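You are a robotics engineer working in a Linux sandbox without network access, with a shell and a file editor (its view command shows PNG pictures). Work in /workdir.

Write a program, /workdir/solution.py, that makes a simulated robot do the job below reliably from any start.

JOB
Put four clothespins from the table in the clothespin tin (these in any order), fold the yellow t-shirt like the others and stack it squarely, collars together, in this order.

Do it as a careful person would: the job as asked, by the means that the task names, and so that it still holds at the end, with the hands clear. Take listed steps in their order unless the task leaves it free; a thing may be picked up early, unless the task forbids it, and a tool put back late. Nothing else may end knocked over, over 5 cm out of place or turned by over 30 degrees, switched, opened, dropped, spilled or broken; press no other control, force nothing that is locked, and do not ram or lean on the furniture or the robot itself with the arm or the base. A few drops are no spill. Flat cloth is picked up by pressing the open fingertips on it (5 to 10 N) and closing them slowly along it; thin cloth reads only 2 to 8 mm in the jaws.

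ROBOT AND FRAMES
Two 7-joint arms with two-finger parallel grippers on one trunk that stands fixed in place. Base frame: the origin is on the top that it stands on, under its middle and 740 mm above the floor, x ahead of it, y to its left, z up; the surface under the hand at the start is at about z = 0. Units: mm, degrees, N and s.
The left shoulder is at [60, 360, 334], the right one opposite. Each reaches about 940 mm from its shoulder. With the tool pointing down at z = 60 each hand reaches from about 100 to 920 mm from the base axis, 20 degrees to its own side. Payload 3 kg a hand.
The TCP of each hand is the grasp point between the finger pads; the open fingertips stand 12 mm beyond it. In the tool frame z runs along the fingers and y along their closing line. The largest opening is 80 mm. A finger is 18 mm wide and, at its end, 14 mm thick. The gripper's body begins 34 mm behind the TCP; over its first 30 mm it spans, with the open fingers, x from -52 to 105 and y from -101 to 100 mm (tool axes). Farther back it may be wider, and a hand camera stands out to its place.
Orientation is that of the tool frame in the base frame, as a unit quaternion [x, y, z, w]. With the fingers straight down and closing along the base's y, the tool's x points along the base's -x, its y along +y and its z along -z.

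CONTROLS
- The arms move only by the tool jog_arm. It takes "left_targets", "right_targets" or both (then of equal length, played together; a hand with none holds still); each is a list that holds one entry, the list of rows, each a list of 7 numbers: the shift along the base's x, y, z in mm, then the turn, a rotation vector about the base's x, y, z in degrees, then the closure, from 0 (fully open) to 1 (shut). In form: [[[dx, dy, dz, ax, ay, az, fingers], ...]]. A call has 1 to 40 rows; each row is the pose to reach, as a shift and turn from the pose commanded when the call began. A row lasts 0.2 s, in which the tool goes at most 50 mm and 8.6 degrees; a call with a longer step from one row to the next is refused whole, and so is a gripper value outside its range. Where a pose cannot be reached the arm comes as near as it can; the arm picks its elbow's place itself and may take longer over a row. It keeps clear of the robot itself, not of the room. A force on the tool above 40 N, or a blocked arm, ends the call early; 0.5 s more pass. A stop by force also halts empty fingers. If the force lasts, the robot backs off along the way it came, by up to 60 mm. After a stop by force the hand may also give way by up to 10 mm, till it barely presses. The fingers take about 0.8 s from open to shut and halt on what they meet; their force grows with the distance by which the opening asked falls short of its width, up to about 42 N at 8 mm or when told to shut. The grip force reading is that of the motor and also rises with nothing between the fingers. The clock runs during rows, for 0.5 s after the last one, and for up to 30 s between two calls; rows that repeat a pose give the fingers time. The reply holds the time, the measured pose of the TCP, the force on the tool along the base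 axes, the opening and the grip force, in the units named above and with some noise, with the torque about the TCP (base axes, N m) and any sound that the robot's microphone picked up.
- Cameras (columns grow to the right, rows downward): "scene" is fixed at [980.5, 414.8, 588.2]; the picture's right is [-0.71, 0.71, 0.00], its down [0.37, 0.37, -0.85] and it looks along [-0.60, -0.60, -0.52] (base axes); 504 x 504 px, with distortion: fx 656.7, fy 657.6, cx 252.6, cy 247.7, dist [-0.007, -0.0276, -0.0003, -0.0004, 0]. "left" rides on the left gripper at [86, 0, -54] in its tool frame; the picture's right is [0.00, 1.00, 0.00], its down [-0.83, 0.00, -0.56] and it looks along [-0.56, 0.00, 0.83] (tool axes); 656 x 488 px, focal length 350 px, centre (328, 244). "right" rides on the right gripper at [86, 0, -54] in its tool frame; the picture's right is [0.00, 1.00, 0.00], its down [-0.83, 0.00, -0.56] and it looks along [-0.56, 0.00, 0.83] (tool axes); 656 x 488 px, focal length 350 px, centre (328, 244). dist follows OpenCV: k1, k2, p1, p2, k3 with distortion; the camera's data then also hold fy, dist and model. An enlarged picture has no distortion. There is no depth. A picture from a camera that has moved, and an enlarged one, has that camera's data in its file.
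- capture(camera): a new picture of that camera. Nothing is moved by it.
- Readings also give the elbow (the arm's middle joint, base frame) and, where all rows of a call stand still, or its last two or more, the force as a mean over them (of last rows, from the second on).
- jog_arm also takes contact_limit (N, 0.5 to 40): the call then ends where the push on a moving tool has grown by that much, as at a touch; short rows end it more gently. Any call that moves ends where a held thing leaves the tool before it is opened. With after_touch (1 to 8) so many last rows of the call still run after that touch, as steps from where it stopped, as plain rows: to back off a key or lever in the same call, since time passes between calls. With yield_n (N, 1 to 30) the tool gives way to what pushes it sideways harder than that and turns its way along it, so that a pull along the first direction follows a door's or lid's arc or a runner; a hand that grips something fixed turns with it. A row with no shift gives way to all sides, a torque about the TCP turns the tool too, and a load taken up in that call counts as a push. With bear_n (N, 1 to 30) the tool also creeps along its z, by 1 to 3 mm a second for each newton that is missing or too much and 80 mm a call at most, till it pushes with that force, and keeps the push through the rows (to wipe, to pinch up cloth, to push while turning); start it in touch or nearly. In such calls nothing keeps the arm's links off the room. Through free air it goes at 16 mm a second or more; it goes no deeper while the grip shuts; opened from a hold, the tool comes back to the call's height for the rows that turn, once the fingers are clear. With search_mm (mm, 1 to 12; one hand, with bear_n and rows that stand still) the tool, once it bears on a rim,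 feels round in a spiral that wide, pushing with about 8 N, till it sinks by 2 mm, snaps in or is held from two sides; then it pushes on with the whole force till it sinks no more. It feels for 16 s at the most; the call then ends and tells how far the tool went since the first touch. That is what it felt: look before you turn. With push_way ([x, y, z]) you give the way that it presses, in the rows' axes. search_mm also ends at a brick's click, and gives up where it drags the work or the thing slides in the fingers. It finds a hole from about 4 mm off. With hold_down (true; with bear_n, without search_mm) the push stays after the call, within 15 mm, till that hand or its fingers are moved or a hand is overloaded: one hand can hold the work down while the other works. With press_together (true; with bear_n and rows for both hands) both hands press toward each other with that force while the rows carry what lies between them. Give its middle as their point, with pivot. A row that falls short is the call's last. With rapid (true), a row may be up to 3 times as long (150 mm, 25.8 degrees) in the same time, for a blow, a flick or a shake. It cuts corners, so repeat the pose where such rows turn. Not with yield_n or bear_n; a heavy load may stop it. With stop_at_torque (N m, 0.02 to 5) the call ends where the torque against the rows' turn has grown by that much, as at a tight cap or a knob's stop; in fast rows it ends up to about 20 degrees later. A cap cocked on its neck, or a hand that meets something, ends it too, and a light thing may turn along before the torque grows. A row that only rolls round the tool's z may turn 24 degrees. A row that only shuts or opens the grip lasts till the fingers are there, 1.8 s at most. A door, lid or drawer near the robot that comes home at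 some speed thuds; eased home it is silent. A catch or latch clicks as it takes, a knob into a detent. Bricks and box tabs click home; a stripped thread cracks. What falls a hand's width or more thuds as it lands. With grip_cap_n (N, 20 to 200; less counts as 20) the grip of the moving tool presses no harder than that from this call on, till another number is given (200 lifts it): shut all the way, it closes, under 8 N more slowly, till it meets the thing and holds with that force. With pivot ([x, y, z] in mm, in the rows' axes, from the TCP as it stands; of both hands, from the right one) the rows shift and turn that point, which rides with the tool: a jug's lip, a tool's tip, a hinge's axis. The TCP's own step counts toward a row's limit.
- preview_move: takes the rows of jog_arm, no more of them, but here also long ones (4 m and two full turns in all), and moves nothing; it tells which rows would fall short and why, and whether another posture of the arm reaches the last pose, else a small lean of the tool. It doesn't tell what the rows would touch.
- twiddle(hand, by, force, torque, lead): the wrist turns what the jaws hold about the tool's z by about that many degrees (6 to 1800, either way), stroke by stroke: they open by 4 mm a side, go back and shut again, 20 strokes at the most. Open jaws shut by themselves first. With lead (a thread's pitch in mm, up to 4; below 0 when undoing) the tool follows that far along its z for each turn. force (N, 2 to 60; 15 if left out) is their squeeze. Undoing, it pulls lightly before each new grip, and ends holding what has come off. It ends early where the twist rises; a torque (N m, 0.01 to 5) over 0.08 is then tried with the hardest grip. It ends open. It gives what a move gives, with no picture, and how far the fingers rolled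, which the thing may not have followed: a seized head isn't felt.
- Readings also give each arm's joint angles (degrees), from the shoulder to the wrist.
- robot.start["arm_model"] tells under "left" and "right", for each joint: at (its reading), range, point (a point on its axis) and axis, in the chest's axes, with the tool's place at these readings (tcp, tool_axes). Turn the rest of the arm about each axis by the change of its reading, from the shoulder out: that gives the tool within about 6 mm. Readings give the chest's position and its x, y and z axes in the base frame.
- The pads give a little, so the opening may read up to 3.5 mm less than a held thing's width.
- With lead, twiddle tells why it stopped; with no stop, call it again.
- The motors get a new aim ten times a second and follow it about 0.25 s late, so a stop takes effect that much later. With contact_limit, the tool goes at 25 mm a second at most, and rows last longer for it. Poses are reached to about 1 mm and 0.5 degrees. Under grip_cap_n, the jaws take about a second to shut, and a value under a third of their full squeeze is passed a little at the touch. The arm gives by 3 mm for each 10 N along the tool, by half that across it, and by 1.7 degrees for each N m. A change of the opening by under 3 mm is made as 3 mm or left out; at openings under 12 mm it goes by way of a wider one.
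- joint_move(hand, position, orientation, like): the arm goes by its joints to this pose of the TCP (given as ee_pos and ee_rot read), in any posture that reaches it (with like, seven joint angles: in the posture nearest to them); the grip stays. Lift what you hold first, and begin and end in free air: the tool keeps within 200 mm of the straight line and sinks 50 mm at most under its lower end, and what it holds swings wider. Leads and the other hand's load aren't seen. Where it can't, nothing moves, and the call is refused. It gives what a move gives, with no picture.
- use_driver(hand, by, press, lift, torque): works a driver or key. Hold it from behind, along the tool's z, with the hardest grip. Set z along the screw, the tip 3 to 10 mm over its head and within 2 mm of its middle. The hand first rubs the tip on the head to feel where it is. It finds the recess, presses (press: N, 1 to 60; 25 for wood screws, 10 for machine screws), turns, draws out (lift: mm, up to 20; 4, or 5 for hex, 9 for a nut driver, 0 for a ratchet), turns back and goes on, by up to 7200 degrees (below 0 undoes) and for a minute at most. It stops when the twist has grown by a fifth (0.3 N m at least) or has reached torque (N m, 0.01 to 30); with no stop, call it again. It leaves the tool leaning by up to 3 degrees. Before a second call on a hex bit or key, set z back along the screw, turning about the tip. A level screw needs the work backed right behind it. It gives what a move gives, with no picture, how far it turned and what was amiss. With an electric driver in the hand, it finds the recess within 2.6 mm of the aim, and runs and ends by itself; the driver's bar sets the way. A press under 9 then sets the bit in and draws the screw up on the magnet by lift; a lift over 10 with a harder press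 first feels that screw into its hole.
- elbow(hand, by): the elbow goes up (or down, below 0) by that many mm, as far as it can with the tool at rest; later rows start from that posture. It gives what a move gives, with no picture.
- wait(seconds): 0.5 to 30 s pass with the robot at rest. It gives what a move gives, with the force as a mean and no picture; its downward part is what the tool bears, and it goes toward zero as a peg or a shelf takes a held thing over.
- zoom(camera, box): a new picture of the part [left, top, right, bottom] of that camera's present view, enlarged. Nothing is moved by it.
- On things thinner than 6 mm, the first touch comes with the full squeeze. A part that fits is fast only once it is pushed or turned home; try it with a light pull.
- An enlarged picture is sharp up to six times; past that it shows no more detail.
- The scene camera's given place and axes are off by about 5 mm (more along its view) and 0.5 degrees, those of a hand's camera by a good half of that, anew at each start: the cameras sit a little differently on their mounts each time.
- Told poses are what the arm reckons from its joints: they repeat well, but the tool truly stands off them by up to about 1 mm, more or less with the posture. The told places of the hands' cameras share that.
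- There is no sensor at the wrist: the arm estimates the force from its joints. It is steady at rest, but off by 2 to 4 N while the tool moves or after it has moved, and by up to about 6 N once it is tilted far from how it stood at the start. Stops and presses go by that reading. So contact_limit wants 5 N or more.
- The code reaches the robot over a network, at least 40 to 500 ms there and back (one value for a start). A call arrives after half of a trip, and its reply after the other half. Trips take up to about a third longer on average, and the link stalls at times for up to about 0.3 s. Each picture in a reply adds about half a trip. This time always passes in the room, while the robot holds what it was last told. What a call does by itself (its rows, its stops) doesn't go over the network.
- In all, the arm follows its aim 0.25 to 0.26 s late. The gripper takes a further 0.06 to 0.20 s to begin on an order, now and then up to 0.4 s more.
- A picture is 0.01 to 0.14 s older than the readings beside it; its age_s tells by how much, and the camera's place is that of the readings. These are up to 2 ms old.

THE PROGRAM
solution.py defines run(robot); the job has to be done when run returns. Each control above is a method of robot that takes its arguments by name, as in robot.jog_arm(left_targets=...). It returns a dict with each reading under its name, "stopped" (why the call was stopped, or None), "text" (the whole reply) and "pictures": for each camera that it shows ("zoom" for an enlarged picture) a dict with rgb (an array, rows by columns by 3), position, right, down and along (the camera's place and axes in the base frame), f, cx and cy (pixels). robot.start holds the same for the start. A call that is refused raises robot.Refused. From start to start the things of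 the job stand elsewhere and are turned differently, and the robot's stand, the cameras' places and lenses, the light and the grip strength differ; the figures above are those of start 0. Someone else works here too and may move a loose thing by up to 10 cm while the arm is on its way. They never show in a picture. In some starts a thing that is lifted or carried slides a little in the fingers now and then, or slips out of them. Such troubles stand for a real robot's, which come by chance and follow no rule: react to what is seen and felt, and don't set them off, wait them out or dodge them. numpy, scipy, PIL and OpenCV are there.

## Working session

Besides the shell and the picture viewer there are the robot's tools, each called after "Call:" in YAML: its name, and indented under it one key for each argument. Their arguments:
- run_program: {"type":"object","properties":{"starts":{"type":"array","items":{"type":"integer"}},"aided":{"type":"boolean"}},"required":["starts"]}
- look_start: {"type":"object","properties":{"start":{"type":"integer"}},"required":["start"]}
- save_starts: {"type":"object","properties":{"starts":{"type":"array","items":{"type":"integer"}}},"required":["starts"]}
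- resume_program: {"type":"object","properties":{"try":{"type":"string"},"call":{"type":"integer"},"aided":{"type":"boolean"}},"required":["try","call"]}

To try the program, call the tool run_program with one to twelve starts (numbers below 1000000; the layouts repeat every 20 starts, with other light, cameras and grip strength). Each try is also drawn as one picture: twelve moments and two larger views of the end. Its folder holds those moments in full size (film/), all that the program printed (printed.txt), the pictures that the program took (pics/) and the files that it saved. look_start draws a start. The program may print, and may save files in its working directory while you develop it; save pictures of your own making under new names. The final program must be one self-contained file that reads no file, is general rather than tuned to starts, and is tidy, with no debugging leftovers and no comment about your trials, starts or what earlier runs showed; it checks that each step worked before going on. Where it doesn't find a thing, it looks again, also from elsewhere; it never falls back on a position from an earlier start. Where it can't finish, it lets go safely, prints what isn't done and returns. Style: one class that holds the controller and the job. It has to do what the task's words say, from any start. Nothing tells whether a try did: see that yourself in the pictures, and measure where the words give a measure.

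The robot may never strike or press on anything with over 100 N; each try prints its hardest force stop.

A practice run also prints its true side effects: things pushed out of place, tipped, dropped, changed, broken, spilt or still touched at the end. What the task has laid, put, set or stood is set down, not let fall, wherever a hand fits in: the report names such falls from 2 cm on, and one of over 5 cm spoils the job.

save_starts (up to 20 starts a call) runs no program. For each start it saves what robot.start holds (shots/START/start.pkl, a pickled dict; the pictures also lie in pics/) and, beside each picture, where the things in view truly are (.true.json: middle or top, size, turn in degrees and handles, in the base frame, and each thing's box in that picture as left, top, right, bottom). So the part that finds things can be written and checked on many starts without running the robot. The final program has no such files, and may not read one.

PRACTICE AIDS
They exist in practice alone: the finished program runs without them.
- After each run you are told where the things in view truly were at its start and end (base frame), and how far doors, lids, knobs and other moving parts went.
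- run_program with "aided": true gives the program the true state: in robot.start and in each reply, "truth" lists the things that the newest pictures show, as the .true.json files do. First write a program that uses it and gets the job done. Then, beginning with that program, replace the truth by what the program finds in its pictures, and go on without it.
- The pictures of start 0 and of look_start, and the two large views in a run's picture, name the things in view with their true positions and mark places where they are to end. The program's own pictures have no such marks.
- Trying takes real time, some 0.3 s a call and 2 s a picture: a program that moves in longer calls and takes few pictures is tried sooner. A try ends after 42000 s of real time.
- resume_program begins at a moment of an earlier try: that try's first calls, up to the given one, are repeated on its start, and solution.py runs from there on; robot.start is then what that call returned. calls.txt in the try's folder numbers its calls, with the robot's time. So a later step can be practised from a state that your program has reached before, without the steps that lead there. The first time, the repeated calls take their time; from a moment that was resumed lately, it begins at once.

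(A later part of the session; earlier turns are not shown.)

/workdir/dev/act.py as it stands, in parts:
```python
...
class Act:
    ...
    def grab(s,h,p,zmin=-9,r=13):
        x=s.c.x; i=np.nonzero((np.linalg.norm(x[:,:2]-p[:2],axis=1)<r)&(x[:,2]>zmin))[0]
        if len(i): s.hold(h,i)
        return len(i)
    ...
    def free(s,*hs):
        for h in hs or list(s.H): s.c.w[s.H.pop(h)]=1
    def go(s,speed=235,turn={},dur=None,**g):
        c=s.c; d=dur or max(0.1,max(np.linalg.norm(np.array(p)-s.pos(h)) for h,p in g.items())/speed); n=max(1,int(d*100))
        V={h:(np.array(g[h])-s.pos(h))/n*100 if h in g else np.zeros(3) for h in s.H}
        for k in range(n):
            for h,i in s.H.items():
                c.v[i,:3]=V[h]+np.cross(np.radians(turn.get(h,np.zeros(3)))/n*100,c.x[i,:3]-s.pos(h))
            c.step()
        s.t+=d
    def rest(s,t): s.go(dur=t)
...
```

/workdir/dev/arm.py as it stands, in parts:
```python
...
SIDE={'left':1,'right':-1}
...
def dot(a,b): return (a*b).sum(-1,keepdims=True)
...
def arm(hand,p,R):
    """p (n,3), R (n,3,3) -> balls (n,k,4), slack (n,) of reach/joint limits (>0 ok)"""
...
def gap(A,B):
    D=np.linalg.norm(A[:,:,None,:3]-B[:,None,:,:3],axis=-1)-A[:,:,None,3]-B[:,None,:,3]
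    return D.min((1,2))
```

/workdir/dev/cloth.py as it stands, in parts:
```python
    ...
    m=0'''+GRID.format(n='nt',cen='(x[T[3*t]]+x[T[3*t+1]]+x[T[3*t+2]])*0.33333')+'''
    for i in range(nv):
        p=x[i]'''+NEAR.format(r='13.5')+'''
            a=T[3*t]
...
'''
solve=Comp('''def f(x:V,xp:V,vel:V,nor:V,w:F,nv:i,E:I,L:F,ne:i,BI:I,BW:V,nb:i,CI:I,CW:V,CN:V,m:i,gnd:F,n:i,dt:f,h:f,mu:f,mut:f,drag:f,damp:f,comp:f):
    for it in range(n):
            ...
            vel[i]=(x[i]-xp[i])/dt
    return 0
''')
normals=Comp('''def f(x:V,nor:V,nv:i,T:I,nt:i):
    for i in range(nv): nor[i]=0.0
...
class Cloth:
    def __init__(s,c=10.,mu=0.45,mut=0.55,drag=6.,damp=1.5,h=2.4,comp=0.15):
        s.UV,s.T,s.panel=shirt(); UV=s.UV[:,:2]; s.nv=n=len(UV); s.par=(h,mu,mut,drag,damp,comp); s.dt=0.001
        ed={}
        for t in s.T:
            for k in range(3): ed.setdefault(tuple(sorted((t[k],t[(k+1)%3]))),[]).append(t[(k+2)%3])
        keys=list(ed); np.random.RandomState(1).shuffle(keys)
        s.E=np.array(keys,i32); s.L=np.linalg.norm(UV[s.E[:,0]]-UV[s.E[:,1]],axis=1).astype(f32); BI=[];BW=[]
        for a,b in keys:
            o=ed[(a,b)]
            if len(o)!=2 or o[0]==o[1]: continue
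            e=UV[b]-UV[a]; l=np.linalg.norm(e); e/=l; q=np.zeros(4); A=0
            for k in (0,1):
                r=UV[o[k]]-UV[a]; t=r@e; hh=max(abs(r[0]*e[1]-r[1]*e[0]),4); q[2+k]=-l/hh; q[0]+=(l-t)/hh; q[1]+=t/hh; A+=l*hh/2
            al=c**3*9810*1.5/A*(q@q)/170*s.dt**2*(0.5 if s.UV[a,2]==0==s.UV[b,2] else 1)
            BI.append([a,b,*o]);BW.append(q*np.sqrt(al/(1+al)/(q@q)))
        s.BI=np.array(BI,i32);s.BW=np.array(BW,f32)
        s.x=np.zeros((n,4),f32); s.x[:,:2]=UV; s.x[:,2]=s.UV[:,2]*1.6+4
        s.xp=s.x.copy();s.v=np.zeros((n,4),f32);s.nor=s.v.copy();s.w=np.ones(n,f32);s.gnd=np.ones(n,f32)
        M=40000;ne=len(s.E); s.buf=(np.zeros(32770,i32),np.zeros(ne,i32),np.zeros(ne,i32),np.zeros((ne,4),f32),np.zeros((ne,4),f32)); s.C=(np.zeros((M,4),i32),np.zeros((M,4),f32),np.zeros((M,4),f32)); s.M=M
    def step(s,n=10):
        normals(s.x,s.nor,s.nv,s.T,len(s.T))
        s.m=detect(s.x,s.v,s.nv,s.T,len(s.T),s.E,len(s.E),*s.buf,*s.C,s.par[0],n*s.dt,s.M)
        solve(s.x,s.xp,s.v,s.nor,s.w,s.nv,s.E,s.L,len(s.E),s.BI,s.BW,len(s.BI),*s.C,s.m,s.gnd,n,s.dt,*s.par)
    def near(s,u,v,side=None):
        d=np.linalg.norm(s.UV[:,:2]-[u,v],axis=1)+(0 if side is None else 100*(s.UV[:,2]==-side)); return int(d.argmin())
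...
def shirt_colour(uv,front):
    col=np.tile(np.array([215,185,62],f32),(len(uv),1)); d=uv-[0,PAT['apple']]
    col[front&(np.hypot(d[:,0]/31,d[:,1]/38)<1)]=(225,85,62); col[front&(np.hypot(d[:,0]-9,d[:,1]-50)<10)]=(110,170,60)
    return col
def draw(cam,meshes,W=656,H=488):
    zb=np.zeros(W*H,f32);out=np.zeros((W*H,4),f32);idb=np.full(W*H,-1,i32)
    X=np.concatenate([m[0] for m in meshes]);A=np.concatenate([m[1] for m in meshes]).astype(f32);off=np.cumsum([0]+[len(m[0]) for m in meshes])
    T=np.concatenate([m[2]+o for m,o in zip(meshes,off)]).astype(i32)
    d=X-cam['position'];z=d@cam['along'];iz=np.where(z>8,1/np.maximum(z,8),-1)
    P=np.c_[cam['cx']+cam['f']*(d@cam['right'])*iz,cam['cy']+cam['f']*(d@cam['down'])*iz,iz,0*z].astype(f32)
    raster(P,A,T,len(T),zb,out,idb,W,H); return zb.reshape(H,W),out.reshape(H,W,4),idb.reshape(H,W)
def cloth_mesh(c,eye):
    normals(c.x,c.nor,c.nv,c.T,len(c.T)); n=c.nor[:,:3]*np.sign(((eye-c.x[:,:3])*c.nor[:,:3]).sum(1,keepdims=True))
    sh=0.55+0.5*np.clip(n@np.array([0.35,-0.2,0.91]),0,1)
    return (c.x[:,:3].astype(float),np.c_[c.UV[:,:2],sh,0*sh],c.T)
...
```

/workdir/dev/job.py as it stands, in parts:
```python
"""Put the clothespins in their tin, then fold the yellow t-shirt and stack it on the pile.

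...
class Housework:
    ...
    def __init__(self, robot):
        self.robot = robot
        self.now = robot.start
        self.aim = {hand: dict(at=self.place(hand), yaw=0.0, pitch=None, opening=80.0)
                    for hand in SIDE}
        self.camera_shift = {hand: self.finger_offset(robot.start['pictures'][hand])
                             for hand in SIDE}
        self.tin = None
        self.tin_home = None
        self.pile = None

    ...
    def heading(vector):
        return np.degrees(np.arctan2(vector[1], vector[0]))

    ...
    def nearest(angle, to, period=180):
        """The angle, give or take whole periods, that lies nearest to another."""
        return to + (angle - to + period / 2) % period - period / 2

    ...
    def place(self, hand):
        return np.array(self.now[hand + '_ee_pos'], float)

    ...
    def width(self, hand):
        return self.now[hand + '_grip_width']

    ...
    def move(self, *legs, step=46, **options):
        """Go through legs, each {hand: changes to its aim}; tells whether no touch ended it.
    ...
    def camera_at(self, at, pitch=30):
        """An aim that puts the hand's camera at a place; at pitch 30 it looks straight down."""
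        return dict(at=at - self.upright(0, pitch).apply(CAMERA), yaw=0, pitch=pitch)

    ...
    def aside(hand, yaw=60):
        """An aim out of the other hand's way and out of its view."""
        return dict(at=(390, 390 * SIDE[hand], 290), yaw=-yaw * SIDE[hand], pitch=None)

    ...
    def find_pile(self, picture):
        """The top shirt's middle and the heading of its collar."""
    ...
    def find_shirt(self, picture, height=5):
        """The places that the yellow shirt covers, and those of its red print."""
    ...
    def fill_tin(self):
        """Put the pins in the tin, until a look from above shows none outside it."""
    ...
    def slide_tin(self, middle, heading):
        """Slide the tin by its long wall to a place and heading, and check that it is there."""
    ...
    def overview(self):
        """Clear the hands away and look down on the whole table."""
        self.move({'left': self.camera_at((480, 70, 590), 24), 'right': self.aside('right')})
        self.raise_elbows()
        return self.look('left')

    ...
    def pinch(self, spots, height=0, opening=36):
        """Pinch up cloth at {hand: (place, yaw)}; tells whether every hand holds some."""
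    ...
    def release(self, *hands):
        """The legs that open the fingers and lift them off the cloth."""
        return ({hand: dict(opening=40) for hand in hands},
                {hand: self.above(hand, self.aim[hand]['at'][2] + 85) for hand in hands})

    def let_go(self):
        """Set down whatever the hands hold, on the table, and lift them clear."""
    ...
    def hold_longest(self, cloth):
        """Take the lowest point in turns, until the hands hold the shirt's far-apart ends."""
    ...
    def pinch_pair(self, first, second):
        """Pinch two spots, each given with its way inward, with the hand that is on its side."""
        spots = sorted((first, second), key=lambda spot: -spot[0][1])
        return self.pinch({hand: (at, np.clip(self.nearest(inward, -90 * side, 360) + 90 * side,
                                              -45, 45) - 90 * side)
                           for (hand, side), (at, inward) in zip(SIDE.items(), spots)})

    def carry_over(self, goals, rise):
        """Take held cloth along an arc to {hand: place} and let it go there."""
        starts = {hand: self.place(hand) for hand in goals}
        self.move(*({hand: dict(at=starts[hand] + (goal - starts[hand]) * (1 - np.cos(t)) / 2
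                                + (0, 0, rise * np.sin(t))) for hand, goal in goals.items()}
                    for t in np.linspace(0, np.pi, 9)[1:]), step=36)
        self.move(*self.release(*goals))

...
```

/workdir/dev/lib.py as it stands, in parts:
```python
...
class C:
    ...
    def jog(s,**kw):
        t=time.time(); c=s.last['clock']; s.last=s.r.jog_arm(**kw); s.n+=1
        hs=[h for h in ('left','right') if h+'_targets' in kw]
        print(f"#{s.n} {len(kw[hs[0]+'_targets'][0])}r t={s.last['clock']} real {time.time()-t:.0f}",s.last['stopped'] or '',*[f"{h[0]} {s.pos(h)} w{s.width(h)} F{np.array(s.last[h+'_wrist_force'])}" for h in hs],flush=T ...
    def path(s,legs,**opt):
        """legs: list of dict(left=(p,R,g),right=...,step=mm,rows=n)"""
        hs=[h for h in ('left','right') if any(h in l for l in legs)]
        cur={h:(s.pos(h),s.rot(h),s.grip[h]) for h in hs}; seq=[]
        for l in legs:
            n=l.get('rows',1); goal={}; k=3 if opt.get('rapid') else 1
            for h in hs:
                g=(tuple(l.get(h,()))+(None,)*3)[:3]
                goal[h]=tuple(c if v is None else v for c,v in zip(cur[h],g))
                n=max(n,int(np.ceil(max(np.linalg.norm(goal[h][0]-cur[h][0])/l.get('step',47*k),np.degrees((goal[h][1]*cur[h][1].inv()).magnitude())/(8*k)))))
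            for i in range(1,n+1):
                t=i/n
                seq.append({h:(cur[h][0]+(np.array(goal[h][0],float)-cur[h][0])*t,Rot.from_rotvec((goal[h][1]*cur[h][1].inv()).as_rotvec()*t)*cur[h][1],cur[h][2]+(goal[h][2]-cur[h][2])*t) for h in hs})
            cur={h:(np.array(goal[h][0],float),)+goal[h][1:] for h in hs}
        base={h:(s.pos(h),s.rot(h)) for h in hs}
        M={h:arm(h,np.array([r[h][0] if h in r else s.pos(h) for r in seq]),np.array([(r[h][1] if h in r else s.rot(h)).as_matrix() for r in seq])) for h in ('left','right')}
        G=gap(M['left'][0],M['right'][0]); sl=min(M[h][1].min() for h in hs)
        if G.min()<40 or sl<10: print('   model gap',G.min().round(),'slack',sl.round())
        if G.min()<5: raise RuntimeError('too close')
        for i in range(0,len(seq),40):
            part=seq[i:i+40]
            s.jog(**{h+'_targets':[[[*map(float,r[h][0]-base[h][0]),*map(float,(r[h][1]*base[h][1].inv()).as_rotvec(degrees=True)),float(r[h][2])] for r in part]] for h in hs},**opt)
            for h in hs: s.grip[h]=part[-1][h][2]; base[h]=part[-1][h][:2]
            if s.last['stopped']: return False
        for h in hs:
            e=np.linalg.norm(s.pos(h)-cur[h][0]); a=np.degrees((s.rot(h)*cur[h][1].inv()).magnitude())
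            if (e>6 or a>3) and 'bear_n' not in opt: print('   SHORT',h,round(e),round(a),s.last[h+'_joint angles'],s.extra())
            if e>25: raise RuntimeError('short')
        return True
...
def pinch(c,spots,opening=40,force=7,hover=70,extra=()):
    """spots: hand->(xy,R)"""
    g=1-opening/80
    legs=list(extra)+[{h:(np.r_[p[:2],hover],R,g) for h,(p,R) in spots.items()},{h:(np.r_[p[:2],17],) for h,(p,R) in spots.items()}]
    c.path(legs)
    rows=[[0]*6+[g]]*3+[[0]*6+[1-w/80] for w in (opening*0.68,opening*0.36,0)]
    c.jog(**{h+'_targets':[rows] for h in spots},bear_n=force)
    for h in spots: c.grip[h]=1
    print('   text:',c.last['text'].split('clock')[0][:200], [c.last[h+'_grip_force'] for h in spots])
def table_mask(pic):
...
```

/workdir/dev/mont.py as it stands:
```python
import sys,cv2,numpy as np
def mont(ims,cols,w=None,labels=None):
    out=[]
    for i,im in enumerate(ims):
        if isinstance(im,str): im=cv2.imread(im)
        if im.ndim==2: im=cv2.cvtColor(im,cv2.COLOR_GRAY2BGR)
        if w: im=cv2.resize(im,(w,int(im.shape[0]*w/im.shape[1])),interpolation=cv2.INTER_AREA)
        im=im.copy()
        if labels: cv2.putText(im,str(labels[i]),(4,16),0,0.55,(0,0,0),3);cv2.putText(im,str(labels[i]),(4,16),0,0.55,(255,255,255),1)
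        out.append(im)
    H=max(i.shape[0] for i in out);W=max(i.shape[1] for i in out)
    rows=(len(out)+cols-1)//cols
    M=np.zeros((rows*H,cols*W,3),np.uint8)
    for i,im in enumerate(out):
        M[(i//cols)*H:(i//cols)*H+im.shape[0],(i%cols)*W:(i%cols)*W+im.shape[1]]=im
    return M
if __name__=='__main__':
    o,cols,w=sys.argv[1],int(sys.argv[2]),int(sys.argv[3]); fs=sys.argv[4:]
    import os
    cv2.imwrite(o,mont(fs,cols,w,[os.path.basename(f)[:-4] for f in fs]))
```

```bash
cd /workdir; python3 - <<'E'
s=open('dev/cloth.py').read()
old=s[s.index("        for i in range(nv):\n            pen=gnd[i]"):s.index("    return 0\n''')\nnormals")]
new='''        for k in range(nbox):
          q=gnd[3*k]
          g=gnd[3*k+1]
          hs=gnd[3*k+2]
          g2=vec(-Y(g),X(g),0.0)
          for i in range(nv):
            d=x[i]-q
            if Z(d)>Z(hs)+10.0 or w[i]==0.0: continue
            d=vec(dot(d,g),dot(d,g2),Z(d))
            d=d-max(min(d,hs),-hs)
            pen=dot(d,d)
            if pen>100.0: continue
            d=g*X(d)+g2*Y(d)+vec(0.0,0.0,Z(d)+0.001)
            nn=d/sqrt(dot(d,d))
            pen=min(10.0-sqrt(pen),3.0)
            t=x[i]-xp[i]
            t-=nn*dot(t,nn)
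            x[i]+=nn*pen-t*min(1.0,mut*pen/sqrt(dot(t,t)+0.000000001))
        for i in range(nv):
            vel[i]=(x[i]-xp[i])/dt
'''
s=s.replace(old,new).replace("gnd:F,n:i","gnd:V,nbox:i,n:i").replace("s.gnd=np.ones(n,f32)","s.boxes([((0,0),0,(9000,9000),0)])").replace("s.m,s.gnd,n","s.m,s.gnd,len(s.gnd)//3,n")
s=s.replace("    def step(s,n=10):","""    def boxes(s,B):
        s.gnd=np.array([r for c,a,sz,top in B for r in ([c[0],c[1],top-109,0],[np.cos(np.radians(a)),np.sin(np.radians(a)),0,0],[sz[0]/2-9,sz[1]/2-9,100,0])],f32)
    def step(s,n=10):""")
open('dev/cloth.py','w').write(s)
E
cat > dev/fake.py <<'E'
import numpy as np,cv2,pickle,json,os
from scipy.spatial.transform import Rotation as Rot
from cloth import *
from arm import arm,gap
from act import Act
H2=('left','right'); CAM=np.array([86.,0,-54]); AX=np.array([[0,1,0],[-.827,0,-.562],[-.562,0,.827]])
def way(a): return np.array([np.cos(np.radians(a)),np.sin(np.radians(a))])
def boxmesh(c,a,sz,z0,z1,col,off=(0,0)):
    u,v=way(a),way(a+90); P=np.array([[*(c+u*(off[0]+i*sz[0]/2)+v*(off[1]+j*sz[1]/2)),z] for z in (z0,z1) for i,j in ((-1,-1),(1,-1),(1,1),(-1,1))])
    T=[[4,5,6],[4,6,7]]+[t for k in range(4) for t in ([k,(k+1)%4,k+4],[(k+1)%4,(k+1)%4+4,k+4])]
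    return P,np.c_[np.array(col)*np.r_[[.8]*4,[1]*4][:,None],np.zeros(8)],np.array(T)
class Fake:
    class Refused(Exception): pass
    def __init__(s,seed,pins=True,heap=True,verbose=False,**par):
        s.rs=rs=np.random.RandomState(seed); s.seed=seed; s.verbose=verbose
        s.a=Act(**{**dict(c=rs.uniform(10,14),mut=rs.uniform(.45,.7),mu=rs.uniform(.35,.5)),**par}); s.c=c=s.a.c
        th=json.load(open(f'/workdir/shots/{seed%20}/pics/000_scene.true.json'))['things']
        for cam in ('left','right'): th+=[t for t in json.load(open(f'/workdir/shots/{seed%20}/pics/000_{cam}.true.json'))['things'] if all(t['centre']!=u['centre'] for u in th)]
        get=lambda n,d:([[np.array(t['centre'][:2]),t['yaw'],0] for t in th if t['name']==n] or [d])
        s.pins=get('clothespin',None) if pins else []; s.tin=get('clothespin tin',[np.array([400.,-170]),90,0])[0]; s.pile=get('folded blue t-shirt',[np.array([520.,480]),90,0])[0]; s.pile[1]+=90
        if not pins: s.tin=[np.array([345.,-350]),0,0]
        if heap:
            f=f'/tmp/heaps/{seed}.pkl'
            if not os.path.exists(f):
                a=s.a; r2=np.random.RandomState(seed); a.grab('l',c.x[r2.randint(c.nv)]); a.go(l=[0,0,560],speed=450); a.rest(0.4); a.go(l=[r2.randn()*20,r2.randn()*20,110],speed=300); a.free(); a.rest(0.6)
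                os.makedirs('/tmp/heaps',exist_ok=True); pickle.dump(c.x,open(f,'wb'))
            c.x[:]=pickle.load(open(f,'rb')); c.v[:]=0; c.x[:,:2]+=[495,150]-c.x[:,:2].mean(0)
        st=pickle.load(open(f'/workdir/shots/{seed%20}/start.pkl','rb'))
        s.p={h:np.array(st[h+'_ee_pos']) for h in H2}; s.R={h:Rot.from_quat(st[h+'_ee_rot']) for h in H2}; s.w={h:80. for h in H2}; s.held={h:None for h in H2}
        s.t=0; s.awake=0; s.n=0; s.pics=[]; s.notes=[]; s.film=[]; s.cost=0
        s.start=s.reply(); s.start['pictures']={h:dict(st['pictures'][h]) for h in H2}
        for h in H2: r=s.start['pictures'][h]['rgb'].copy(); r[:,328:]=r[:,328:0:-1]; s.start['pictures'][h]['rgb']=r
    def note(s,m):
        if not s.notes or s.notes[-1][:2]!=(s.n,m.split()[0]): s.notes.append((s.n,m.split()[0],m)); s.verbose and print('   !!',s.n,m)
    def reply(s,stopped=None):
        r=dict(stopped=stopped,text='',clock=round(s.t,1),pictures={})
        for h in H2:
            r.update({h+'_ee_pos':s.p[h].tolist(),h+'_ee_rot':s.R[h].as_quat().tolist(),h+'_grip_width':s.w[h],h+'_wrist_force':[0,0,0],h+'_grip_force':0,h+'_joint angles':[0]*7,h+'_elbow':arm(h,s.p[h][None],s.R[h].as_matrix()[None])[2]['E'][0].tolist()})
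        return r
    def local(s,o,p): return np.array([(p[:2]-o[0])@way(o[1]),(p[:2]-o[0])@way(o[1]+90)])
    def yaw(s,h): x=-s.R[h].as_matrix()[:,0]; return np.degrees(np.arctan2(x[1],x[0]))
    def grip(s,h,w):
        p=s.p[h]; c=s.c
        if s.held[h] is not None:
            if w>s.w[h]+3:
                if s.held[h][0]=='cloth': c.w[s.held[h][1]]=1; s.awake=0.7
                elif s.held[h][0]=='pin': s.held[h][1][2]=4 if abs(s.local(s.tin,p)[1])<35 else 0
                s.held[h]=None; s.w[h]=w
            return
        if w<s.w[h]:
            for o in s.pins:
                if w<16 and p[2]<26 and o[2]==0 and (abs(s.local(o,p))<(45,8)).all(): s.held[h]=('pin',o,s.local(o,p)*[1,0],o[1]-s.yaw(h)); s.w[h]=15; return
            l=s.local(s.tin,p)
            if w<3 and p[2]<58 and abs(l[0])<65 and abs(abs(l[1])-41)<10: s.held[h]=('tin',s.tin,l,s.tin[1]-s.yaw(h)); s.w[h]=1; return
            if w<6<=s.w[h]:
                L=s.R[h].inv().apply(c.x[:,:3]-p); i=np.nonzero((np.hypot(L[:,0]/12,L[:,1]/16)<1)&(L[:,2]<16)&(c.w>0))[0]
                if len(i): s.held[h]=('cloth',i,L[i]); c.w[i]=0; s.w[h]=2.5; return
        s.w[h]=w
    def advance(s,goal,dur=0.2):
        c=s.c; n=int(round(dur*100)); act=[h for h in H2 if s.held[h] and s.held[h][0]=='cloth']
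        if act: s.awake=max(s.awake,dur)
        if s.awake>0:
            c.boxes([((340,155),0,(780,1130),0),(s.pile[0],s.pile[1],(229,189),42),(s.tin[0],s.tin[1],(150,85),50)])
            for h in act:
                p,R=goal.get(h,(s.p[h],s.R[h])); _,i,L=s.held[h]; c.v[i,:3]=(R.apply(L)+p-c.x[i,:3])/dur
            for k in range(n): c.step()
            s.awake-=dur; s.cost+=dur*20
            if s.awake<=0 and not act: c.v[:]=0
        else: s.cost+=dur*7
        for h,(p,R) in goal.items():
            s.p[h],s.R[h]=p,R; k=s.held[h]
            if k and k[0]!='cloth':
                o=k[1]; o[1]=s.yaw(h)+k[3]; o[0]=p[:2]-k[2][0]*way(o[1])-k[2][1]*way(o[1]+90)
                if k[0]=='pin': o[2]=p[2]-16
        s.t+=dur
        if goal:
            M={h:arm(h,s.p[h][None],s.R[h].as_matrix()[None]) for h in H2}; g=gap(M['left'][0],M['right'][0])[0]
            if g<30: s.note(f'gap {g:.0f} {s.p["left"].round()} {s.p["right"].round()}')
            for h in goal:
                if M[h][1][0]<0: s.note(f'slack {h} {M[h][1][0]:.0f} {s.p[h].round()} '+str({k:round(float(v[0])) for k,v in M[h][2].items() if k!='E'}))
                X=s.R[h].apply([[x,y,-34] for x,y in [(-52,0),(105,0),(105,25),(105,-25),(60,0)]+[(x,y) for x in (-32,32) for y in (-100,-60,0,60,100)]]+[[x,y*(s.w[h]/2+12),12] for x in (-9,9) for y in (-1,1)])+s.p[h]
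                for q in X:
                    if q[2]<-3 and q[0]<730: s.note(f'table {h} {q.round()}')
                    if q[2]<42 and (abs(s.local(s.pile,q))<(117,97)).all(): s.note(f'pile {h} {q.round()}')
                for q in (X[:-4] if s.p[h][2]>20 and (abs(s.local(s.tin,s.p[h]))<(75,50)).all() else X):
                    if q[2]<52 and (abs(s.local(s.tin,q))<(78,46)).all(): s.note(f'tin {h} {q.round()}')
    def taut(s):
        if all(s.held[h] and s.held[h][0]=='cloth' for h in H2):
            A,B=(s.c.UV[s.held[h][1],:2] for h in H2); return np.linalg.norm(A[:,None]-B,axis=-1).min()+22
        return 1e9
    def jog_arm(s,left_targets=None,right_targets=None,contact_limit=None,bear_n=None,rapid=False,**o):
        s.n+=1; T={h:np.array(t[0]) for h,t in zip(H2,(left_targets,right_targets)) if t is not None}; k=3 if rapid else 1
        for t in T.values():
            assert t.shape[1]==7 and 1<=len(t)<=40 and len(t)==len(next(iter(T.values()))); f=np.vstack([np.zeros(7),t]); r=Rot.from_rotvec(f[:,3:6],degrees=True)
            if np.linalg.norm(np.diff(f[:,:3],axis=0),axis=1).max()>50*k or np.degrees((r[1:]*r[:-1].inv()).magnitude()).max()>8.6*k or t[:,6].min()<0 or t[:,6].max()>1: raise s.Refused('step')
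        if bear_n:
            def low(h): return 12+42*(abs(s.local(s.pile,s.p[h]))<(115,95)).all()+1.0*(np.linalg.norm(s.c.x[:,:2]-s.p[h][:2],axis=1)<12).sum()/2
            s.advance({h:(np.r_[s.p[h][:2],low(h)],s.R[h]) for h in T},0.4)
        base={h:(s.p[h],s.R[h]) for h in T}; stop=None
        for i in range(len(next(iter(T.values())))):
            g={h:(base[h][0]+t[i,:3],Rot.from_rotvec(t[i,3:6],degrees=True)*base[h][1]) for h,t in T.items()}
            if contact_limit:
                p0=dict(s.p); n=int(max(np.linalg.norm(g[h][0]-p0[h]) for h in T)/5)+1
                for j in range(1,n+1):
                    s.advance({h:(p0[h]+(g[h][0]-p0[h])*j/n,g[h][1]) for h in T})
                    if np.linalg.norm(s.p['left']-s.p['right'])>s.taut()+10 and len(T)==2: stop='touch'
                    if s.held['right'] and s.held['right'][0]=='pin' and s.p['right'][2]<min(22+14*sum(q[2]==4 for q in s.pins),50) and g['right'][0][2]<p0['right'][2]: stop='touch'
                    if stop: break
                if stop: break
            else:
                still=all(np.linalg.norm(g[h][0]-s.p[h])<1e-6 for h in T)
                if still:
                    for h,t in T.items(): s.grip(h,80*(1-t[i,6]))
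                s.advance(g,0.7 if still else 0.2)
                if np.linalg.norm(s.p['left']-s.p['right'])>s.taut()+30: s.note(f'overstretch {np.linalg.norm(s.p["left"]-s.p["right"])-s.taut():.0f}')
            for h,t in T.items(): s.grip(h,80*(1-t[i,6]))
        s.advance({},0.7); return s.reply(stop)
    def elbow(s,hand,by): return s.reply()
    def wait(s,seconds): s.advance({},seconds); return s.reply()
    def render(s,cam,W=656,H=488):
        c=s.c; ms=[cloth_mesh(c,cam['position'])]
        g=np.array([[x,y,0] for x in np.linspace(-50,730,27) for y in np.linspace(-410,720,38)]); T=[[i*38+j,i*38+j+1,i*38+38+j+d] if d else [i*38+j,i*38+39+j,i*38+38+j] for i in range(26) for j in range(37) for d in (0,1)]
        ms.append((g,np.c_[np.array([190,145,108])*(1+.04*np.sin(g[:,:1]*.7)),0*g[:,0]],np.array(T)))
        ms+=[boxmesh(o[0],o[1],(106,16),o[2],o[2]+16,(240,228,190)) for o in s.pins]
        t=s.tin; red=(200,65,55); ms+=[boxmesh(t[0],t[1],(146,81),0,4,red)]+[boxmesh(t[0],t[1],(150,3),0,50,red,(0,k*41)) for k in (1,-1)]+[boxmesh(t[0],t[1],(3,85),0,50,red,(k*73.5,0)) for k in (1,-1)]
        o=s.pile; ms+=[boxmesh(o[0]-6,o[1],(229,189),0,21,(70,110,70)),boxmesh(o[0],o[1],(229,189),21,42,(80,120,165)),boxmesh(o[0],o[1],(6,80),42,43,(55,85,120),(70,0))]
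        zb,out,idb=draw(cam,ms,W,H); im=out[...,:3].copy(); im[idb<0]=(120,110,95); m=(idb>=0)&(idb<len(c.T))
        d=np.where(m,1/np.maximum(zb,1e-6),0); db=cv2.GaussianBlur(d,(0,0),4)/np.maximum(cv2.GaussianBlur(m.astype(f32),(0,0),4),1e-3)
        im[m]=shirt_colour(out[m][:,:2],c.panel[idb[m]]==1)*out[m][:,2:3]*np.clip(1-(d-db)[m]*0.06,0.4,1)[:,None]
        return np.clip(im+s.rs.randn(H,W,3)*2,0,255).astype(np.uint8)
    def truth(s):
        c=s.c; P=lambda u,v:c.x[c.near(u,v),:3].astype(float).round().tolist()
        return [dict(name='yellow t-shirt',own_corners=[P(-172,0),P(172,0),P(248,355),P(-248,355)],neck=P(0,425),lies_open=0)]
    def capture(s,camera):
        s.n+=1; s.advance({},0.4); R=s.R[camera]; A=R.apply(AX)
        cam=dict(position=s.p[camera]+R.apply(CAM),right=A[0],down=A[1],along=A[2],f=350.,cx=328.,cy=244.); cam['rgb']=s.render(cam); s.pics.append((s.n,cam['rgb']))
        return dict(pictures={camera:cam},truth=s.truth(),text='',stopped=None)
    def zoom(s,camera,box): return dict(pictures={'zoom':None})
E
cat > dev/tail.py <<'E'


# ======================= development tail =======================
import time, sys
np.set_printoptions(precision=0, suppress=True, linewidth=220)


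class Logged:
    def __init__(s, r, quiet=False):
        s.r = r; s.start = r.start; s.Refused = r.Refused; s.n = 0; s.truth = None; s.quiet = quiet; s.t0 = time.time()

    def __getattr__(s, name):
        def call(**kw):
            t = time.time(); out = getattr(s.r, name)(**kw); s.n += 1
            f = sys._getframe(1); who = []
            while f and len(who) < 2:
                if f.f_code.co_name not in ('jog', 'move', 'look', 'call'): who.append(f.f_code.co_name)
                f = f.f_back
            line = f"#{s.n} {who[0]} {name} real{time.time()-t:.0f} "
            for o in out.get('truth', []):
                if o['name'] == 'yellow t-shirt':
                    s.truth = o
                    if name == 'capture': line += f"own {np.array(o['own_corners']).astype(int).tolist()} neck {o['neck']} open {o['lies_open']} " + str({k: v for k, v in o.items() if k not in ('own_corners', 'neck', 'lies_open', 'name', 'box')})
            if 'clock' in out:
                hs = [h for h in SIDE if h + '_targets' in kw or kw.get('hand') == h]
                line += f"t={out['clock']} " + (f"{len(kw[hs[0]+'_targets'][0])}r " if name == 'jog_arm' else '') + str({k: v for k, v in kw.items() if 'targets' not in k} or '')
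                for h in hs: line += f" {h[0].upper()}{np.array(out[h+'_ee_pos'])} w{out[h+'_grip_width']} F{np.array(out[h+'_wrist_force'])} j{np.array(out[h+'_joint angles'])}"
                line += ' ' + str(out['stopped'] or '') + ' ' + ' | '.join(l for l in out['text'].split('\n') if l and not l.startswith(('left_', 'right_', 'clock', 'chest', 'left joints', 'right joints')))[:260]
            if not s.quiet: print(line, flush=True)
            return out
        return call
E
cat > dev/exp1.py <<'E'


class Exp(Housework):
    def see(self, tag):
        picture = self.overview()
        cloth, ink = self.find_shirt(picture)
        print(f'== {tag}: area {len(cloth)*4/1e3:.0f}k ink {len(ink)*4} x {cloth[:,0].min()}..{cloth[:,0].max()} y {cloth[:,1].min()}..{cloth[:,1].max()}', flush=True)
        self.picture = picture
        return cloth, ink

    def edge(self, cloth, y, way, inset=20):
        band = cloth[abs(cloth[:, 1] - y) < 8]
        return np.array([way * ((band[:, 0] * way).max() - inset), y])

    def open_up(self):
        for attempt in range(3):
            try:
                cloth, _ = self.see('heap')
                if not self.hold_longest(cloth):
                    self.let_go(); continue
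                span = np.linalg.norm(self.place('left') - self.place('right'))
                self.lay(330, 1, span + 40)
                for k in range(3):
                    cloth, ink = self.see('laid')
                    if len(cloth) * 4 > 105e3: return cloth, ink
                    if k == 2: break
                    third = self.tip(cloth, 180)
                    ends = [self.tip(cloth, 70), self.tip(cloth, -70)]
                    keep = max(ends, key=lambda e: abs(e[0][1] - third[0][1]))
                    if not self.pinch_pair(third, keep): self.let_go(); break
                    self.lay(370, 1, 490)
            except RuntimeError as e:
                print('TROUBLE', e); self.let_go()
        raise SystemExit

    def fold(self, cloth, way):
        """way: +1 collar far"""
        s = cloth[:, 0] * way
        hem = np.percentile(s, 1); top = s.max()
        xs = np.arange(hem + 40, hem + 230, 10); E = np.array([[f(cloth[abs(s - x) < 3, 1]) for f in (np.min, np.max)] for x in xs])
        k, m = np.polyfit(xs * way, E.mean(1), 1); half = np.median(E[:, 1] - E[:, 0]) / 2
        head = self.heading(np.array([1, k]) * way); a = self.way(head); b = self.way(head + 90) * way
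        o = np.array([hem * way, k * hem * way + m]); L = np.c_[(cloth - o) @ a, (cloth - o) @ b]
        L0 = np.median([L[abs(L[:, 1] - u) < 4, 0].min() for u in range(-120, 121, 20)]); o = o + a * L0; L[:, 0] -= L0
        length = L[:, 0].max(); print('frame', o, head, 'half', half, 'length', length)
        W = 180; yaw = self.nearest(head, 0)
        for side, own, opp in ((1, 'left', 'right'), (-1, 'right', 'left')):
            uh = (L[abs(L[:, 0] - 25) < 5, 1] * side).max() - 16
            vs = length - 85; us = min((L[abs(L[:, 0] - vs) < 5, 1] * side).max() - 18, 215)
            pts = {opp if way > 0 else own: (22, uh), own if way > 0 else opp: (vs, us)}
            print('side', side, pts)
            if not self.pinch({h: (o + a * v + b * side * u, yaw) for h, (v, u) in pts.items()}): print('MISSED')
            self.carry_over({h: np.r_[o + a * v + b * side * (W - u), 28] for h, (v, u) in pts.items()}, 50)
            cloth, _ = self.see('side'); L = np.c_[(cloth - o) @ a, (cloth - o) @ b]
        vs = {s_: L[abs(L[:, 1] - 72 * s_) < 6, 0].max() - 20 for s_ in (1, -1)}
        if not self.pinch({h: (o + a * vs[s_] + b * 78 * s_, yaw - 90 * s_) for h, s_ in SIDE.items()}, 6): print('MISSED')
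        self.carry_over({h: np.r_[o + a * (length - vs[s_] - 5) + b * 78 * s_, 42] for h, s_ in SIDE.items()}, 135)
        cloth, _ = self.see('half'); self.robot.zoom(camera='left', box=[170, 20, 490, 330])
        return head

    def stack(self, head):
        cloth, _ = self.find_shirt(self.picture, 22); self.pile = self.find_pile(self.picture) or self.pile
        a = self.way(head); b = self.way(head + 90); u = cloth @ a; v = cloth @ b
        mid = np.median(v); end = u[abs(v - mid) < 30].max(); length = end - u.min()
        print('packet', length, np.ptp(v), 'pile', self.pile)
        goal = self.nearest(self.pile[1] + 180, 0, 360); yaw = self.nearest(head, -90, 360)
        if not self.pinch({'left': (a * (end - 24) + b * mid, yaw)}, 16, 44): print('MISSED')
        g = self.way(goal); final = self.pile[0] + g * (length / 2 - 24)
        p = self.place('left')
        self.move({'left': dict(at=(*(p[:2] - a * 40), 130))}, {'left': dict(at=(*(p[:2] - a * 150), 300), pitch=None)},
                  {'left': dict(at=(430, 260, 310), yaw=(yaw + goal) / 2)}, {'left': dict(at=(*(final - g * 235), 300), yaw=goal, pitch=0)}, step=40)
        self.robot.capture(camera='left'); self.robot.capture(camera='scene')
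        self.move({'left': dict(at=(*(final - g * 190), 225))}, {'left': dict(at=(*(final - g * 50), 110))}, {'left': dict(at=(*final, 72))}, step=30)
        self.move(*self.release('left'))
        self.move({'left': self.camera_at((self.pile[0][0] - 30, self.pile[0][1], 420), 26)})
        self.robot.capture(camera='left')

    def run(self, pins=True):
        if pins:
            print('filled', self.fill_tin()); self.tin_home = self.tin
            print('parked', self.slide_tin(TIN_PARK, 0), self.tin_home, self.tin)
        else:
            self.tin = (TIN_PARK, 0)
        self.middle = 10
        self.pile = self.find_pile(self.overview()); print('pile', self.pile)
        cloth, ink = self.open_up(); up = len(ink) * 4 > 600
        if not self.pinch_pair(self.tip(cloth, 140), self.tip(cloth, -140)): print('MISSED')
        self.lay(430, -1, 0)
        cloth, ink = self.see('hem lay'); self.robot.zoom(camera='left', box=[120, 0, 520, 340]); up = len(ink) * 4 > 600
        body = cloth[cloth[:, 0] < cloth[:, 0].min() + 200]; mid = (np.percentile(body[:, 1], 2) + np.percentile(body[:, 1], 98)) / 2
        if not self.pinch({h: (self.edge(cloth, mid + 135 * s_, 1), -90 * s_) for h, s_ in SIDE.items()}): print('MISSED')
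        way = -1 if up else 1
        self.lay(405, way, 0)
        cloth, ink = self.see('shoulder lay'); self.robot.zoom(camera='left', box=[120, 0, 520, 340])
        self.stack(self.fold(cloth, way))
        if pins:
            self.overview(); self.move({'left': self.aside('left')})
            print('back', self.slide_tin(*self.tin_home))


def run(robot):
    Exp(Logged(robot)).run()
E
cat > dev/runfake.py <<'E'
import sys,io,contextlib,traceback,pickle;sys.path.insert(0,'/workdir/dev')
import cv2; cv2.setNumThreads(1)
from fake import *
from mont import mont
from multiprocessing import Pool
src=''.join(open(f'/workdir/dev/{f}.py').read() for f in ('job','tail',sys.argv[1]))
open('/tmp/fakesol.py','w').write(src); G={}; exec(compile(src,'/tmp/fakesol.py','exec'),G)
pins=len(sys.argv)>3
def job(seed):
    r=Fake(seed,pins=pins); o=io.StringIO()
    with contextlib.redirect_stdout(o):
        try: G['Exp'](G['Logged'](r)).run(pins)
        except BaseException: traceback.print_exc(file=o)
    open(f'/tmp/fake{seed}.txt','w').write(o.getvalue()); pickle.dump((r.pics,r.c.x),open(f'/tmp/fake{seed}.pkl','wb'))
    print(f'--- {seed} t={r.t:.0f} cost {r.cost/60:.0f}min\n'+'\n'.join(l for l in o.getvalue().split('\n') if not l.startswith('#')),*[f'{n} {m}' for n,_,m in r.notes],sep='\n',flush=True)
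    return [(f'{seed}:{n}',p[:360,:,::-1]) for n,p in r.pics]
with Pool(2) as p: R=sum(p.map(job,eval(sys.argv[2]),1),[])
cv2.imwrite('/tmp/a.png',mont([p for n,p in R],6,320,[n for n,p in R]))
E
export OMP_NUM_THREADS=1 OPENBLAS_NUM_THREADS=1; time python3 dev/runfake.py exp1 [0,1] pins
```

```text
--- 0 t=447 cost 97min
filled True
parked True (array([ 394., -166.]), np.float64(89.0)) (array([ 346., -348.]), np.float64(0.0))
pile (array([482., 470.]), np.float64(157.0))
== heap: area 36k ink 4000 x 382.0..590.0 y 22.0..262.0
== laid: area 86k ink 3708 x 430.0..698.0 y -252.0..280.0
== laid: area 75k ink 0 x 414.0..734.0 y -220.0..208.0
== laid: area 89k ink 3744 x 446.0..734.0 y -252.0..264.0
== heap: area 89k ink 3740 x 446.0..734.0 y -252.0..264.0
== laid: area 84k ink 3744 x 448.0..714.0 y -238.0..272.0
== laid: area 74k ink 0 x 426.0..734.0 y -210.0..202.0
== laid: area 85k ink 3796 x 458.0..734.0 y -232.0..248.0
== heap: area 85k ink 3796 x 458.0..734.0 y -232.0..248.0
== laid: area 85k ink 3652 x 436.0..708.0 y -260.0..250.0
== laid: area 136k ink 0 x 366.0..734.0 y -192.0..252.0
== hem lay: area 147k ink 0 x 250.0..718.0 y -234.0..224.0
== shoulder lay: area 136k ink 0 x 306.0..712.0 y -244.0..188.0
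frame [368.  -0.] -13.457709488553947 half 208.0 length 357.95959623270437
side 1 {'right': (22, np.float64(172.11350274668592)), 'left': (np.float64(272.95959623270437), np.float64(212.8179909876815))}
== side: area 88k ink 516 x 290.0..714.0 y -246.0..80.0
side -1 {'left': (22, np.float64(122.84213817354717)), 'right': (np.float64(272.95959623270437), np.float64(164.48572658426116))}
== side: area 69k ink 284 x 290.0..714.0 y -184.0..82.0
== half: area 48k ink 636 x 298.0..542.0 y -192.0..98.0
packet 241.9698055030857 267.49067159788524 pile (array([482., 470.]), np.float64(157.0))
Traceback (most recent call last):
  File "/workdir/dev/runfake.py", line 12, in job
    try: G['Exp'](G['Logged'](r)).run(pins)
         ~~~~~~~~~~~~~~~~~~~~~~~~~~~~^^^^^^
  File "/tmp/fakesol.py", line 639, in run
    self.stack(self.fold(cloth, way))
    ~~~~~~~~~~^^^^^^^^^^^^^^^^^^^^^^^
  File "/tmp/fakesol.py", line 616, in stack
    self.robot.capture(camera='left'); self.robot.capture(camera='scene')
                                       ~~~~~~~~~~~~~~~~~~^^^^^^^^^^^^^^^^
  File "/tmp/fakesol.py", line 527, in call
    t = time.time(); out = getattr(s.r, name)(**kw); s.n += 1
                           ~~~~~~~~~~~~~~~~~~^^^^^^
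  File "/workdir/dev/fake.py", line 135, in capture
    s.n+=1; s.advance({},0.4); R=s.R[camera]; A=R.apply(AX)
                                 ~~~^^^^^^^^
KeyError: 'scene'

6 tin right [ 404. -104.   50.]
7 tin right [ 404. -104.   50.]
160 slack left -3 [275. 179.  64.] {'j6': 9, 'j7': -50, 'd': 212}
161 slack right -4 [ 285. -180.  124.] {'j6': 25, 'j7': -48, 'd': 211}
170 gap 28 [660. 132. 150.] [423.  77. 117.]
171 gap -13 [682. 143.  15.] [429. 162.  16.]
172 gap -15 [681. 134.  35.] [428. 156.  35.]
173 gap -22 [625. -96.  28.] [391.   2.  28.]
174 gap -8 [616. -79. 152.] [391. -37. 131.]
178 gap 29 [368. -93.  70.] [ 612. -151.   72.]
179 gap 21 [376. -61.  28.] [629. -79.  28.]
180 gap 14 [392. -48. 152.] [ 605. -110.  131.]multiprocessing.pool.RemoteTraceback: 
"""
Traceback (most recent call last):
  File "/workdir/dev/runfake.py", line 10, in job
    r=Fake(seed,pins=pins); o=io.StringIO()
  File "/workdir/dev/fake.py", line 18, in __init__
    for cam in ('left','right'): th+=[t for t in json.load(open(f'/workdir/shots/{seed%20}/pics/000_{cam}.true.json'))['things'] if all(t['centre']!=u['centre'] for u in th)]
                                                                                                                                    ~~~^^^^^^^^^^^^^^^^^^^^^^^^^^^^^^^^^^^^^^
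  File "/workdir/dev/fake.py", line 18, in <genexpr>
    for cam in ('left','right'): th+=[t for t in json.load(open(f'/workdir/shots/{seed%20}/pics/000_{cam}.true.json'))['things'] if all(t['centre']!=u['centre'] for u in th)]
                                                                                                                                        ~^^^^^^^^^^
KeyError: 'centre'
"""

The above exception was the direct cause of the following exception:

Traceback (most recent call last):
  File "/workdir/dev/runfake.py", line 17, in <module>
    with Pool(2) as p: R=sum(p.map(job,eval(sys.argv[2]),1),[])
                             ~~~~~^^^^^^^^^^^^^^^^^^^^^^^^^
KeyError: 'centre'

real	3m20.710s
user	3m20.304s
sys	0m0.400s
```

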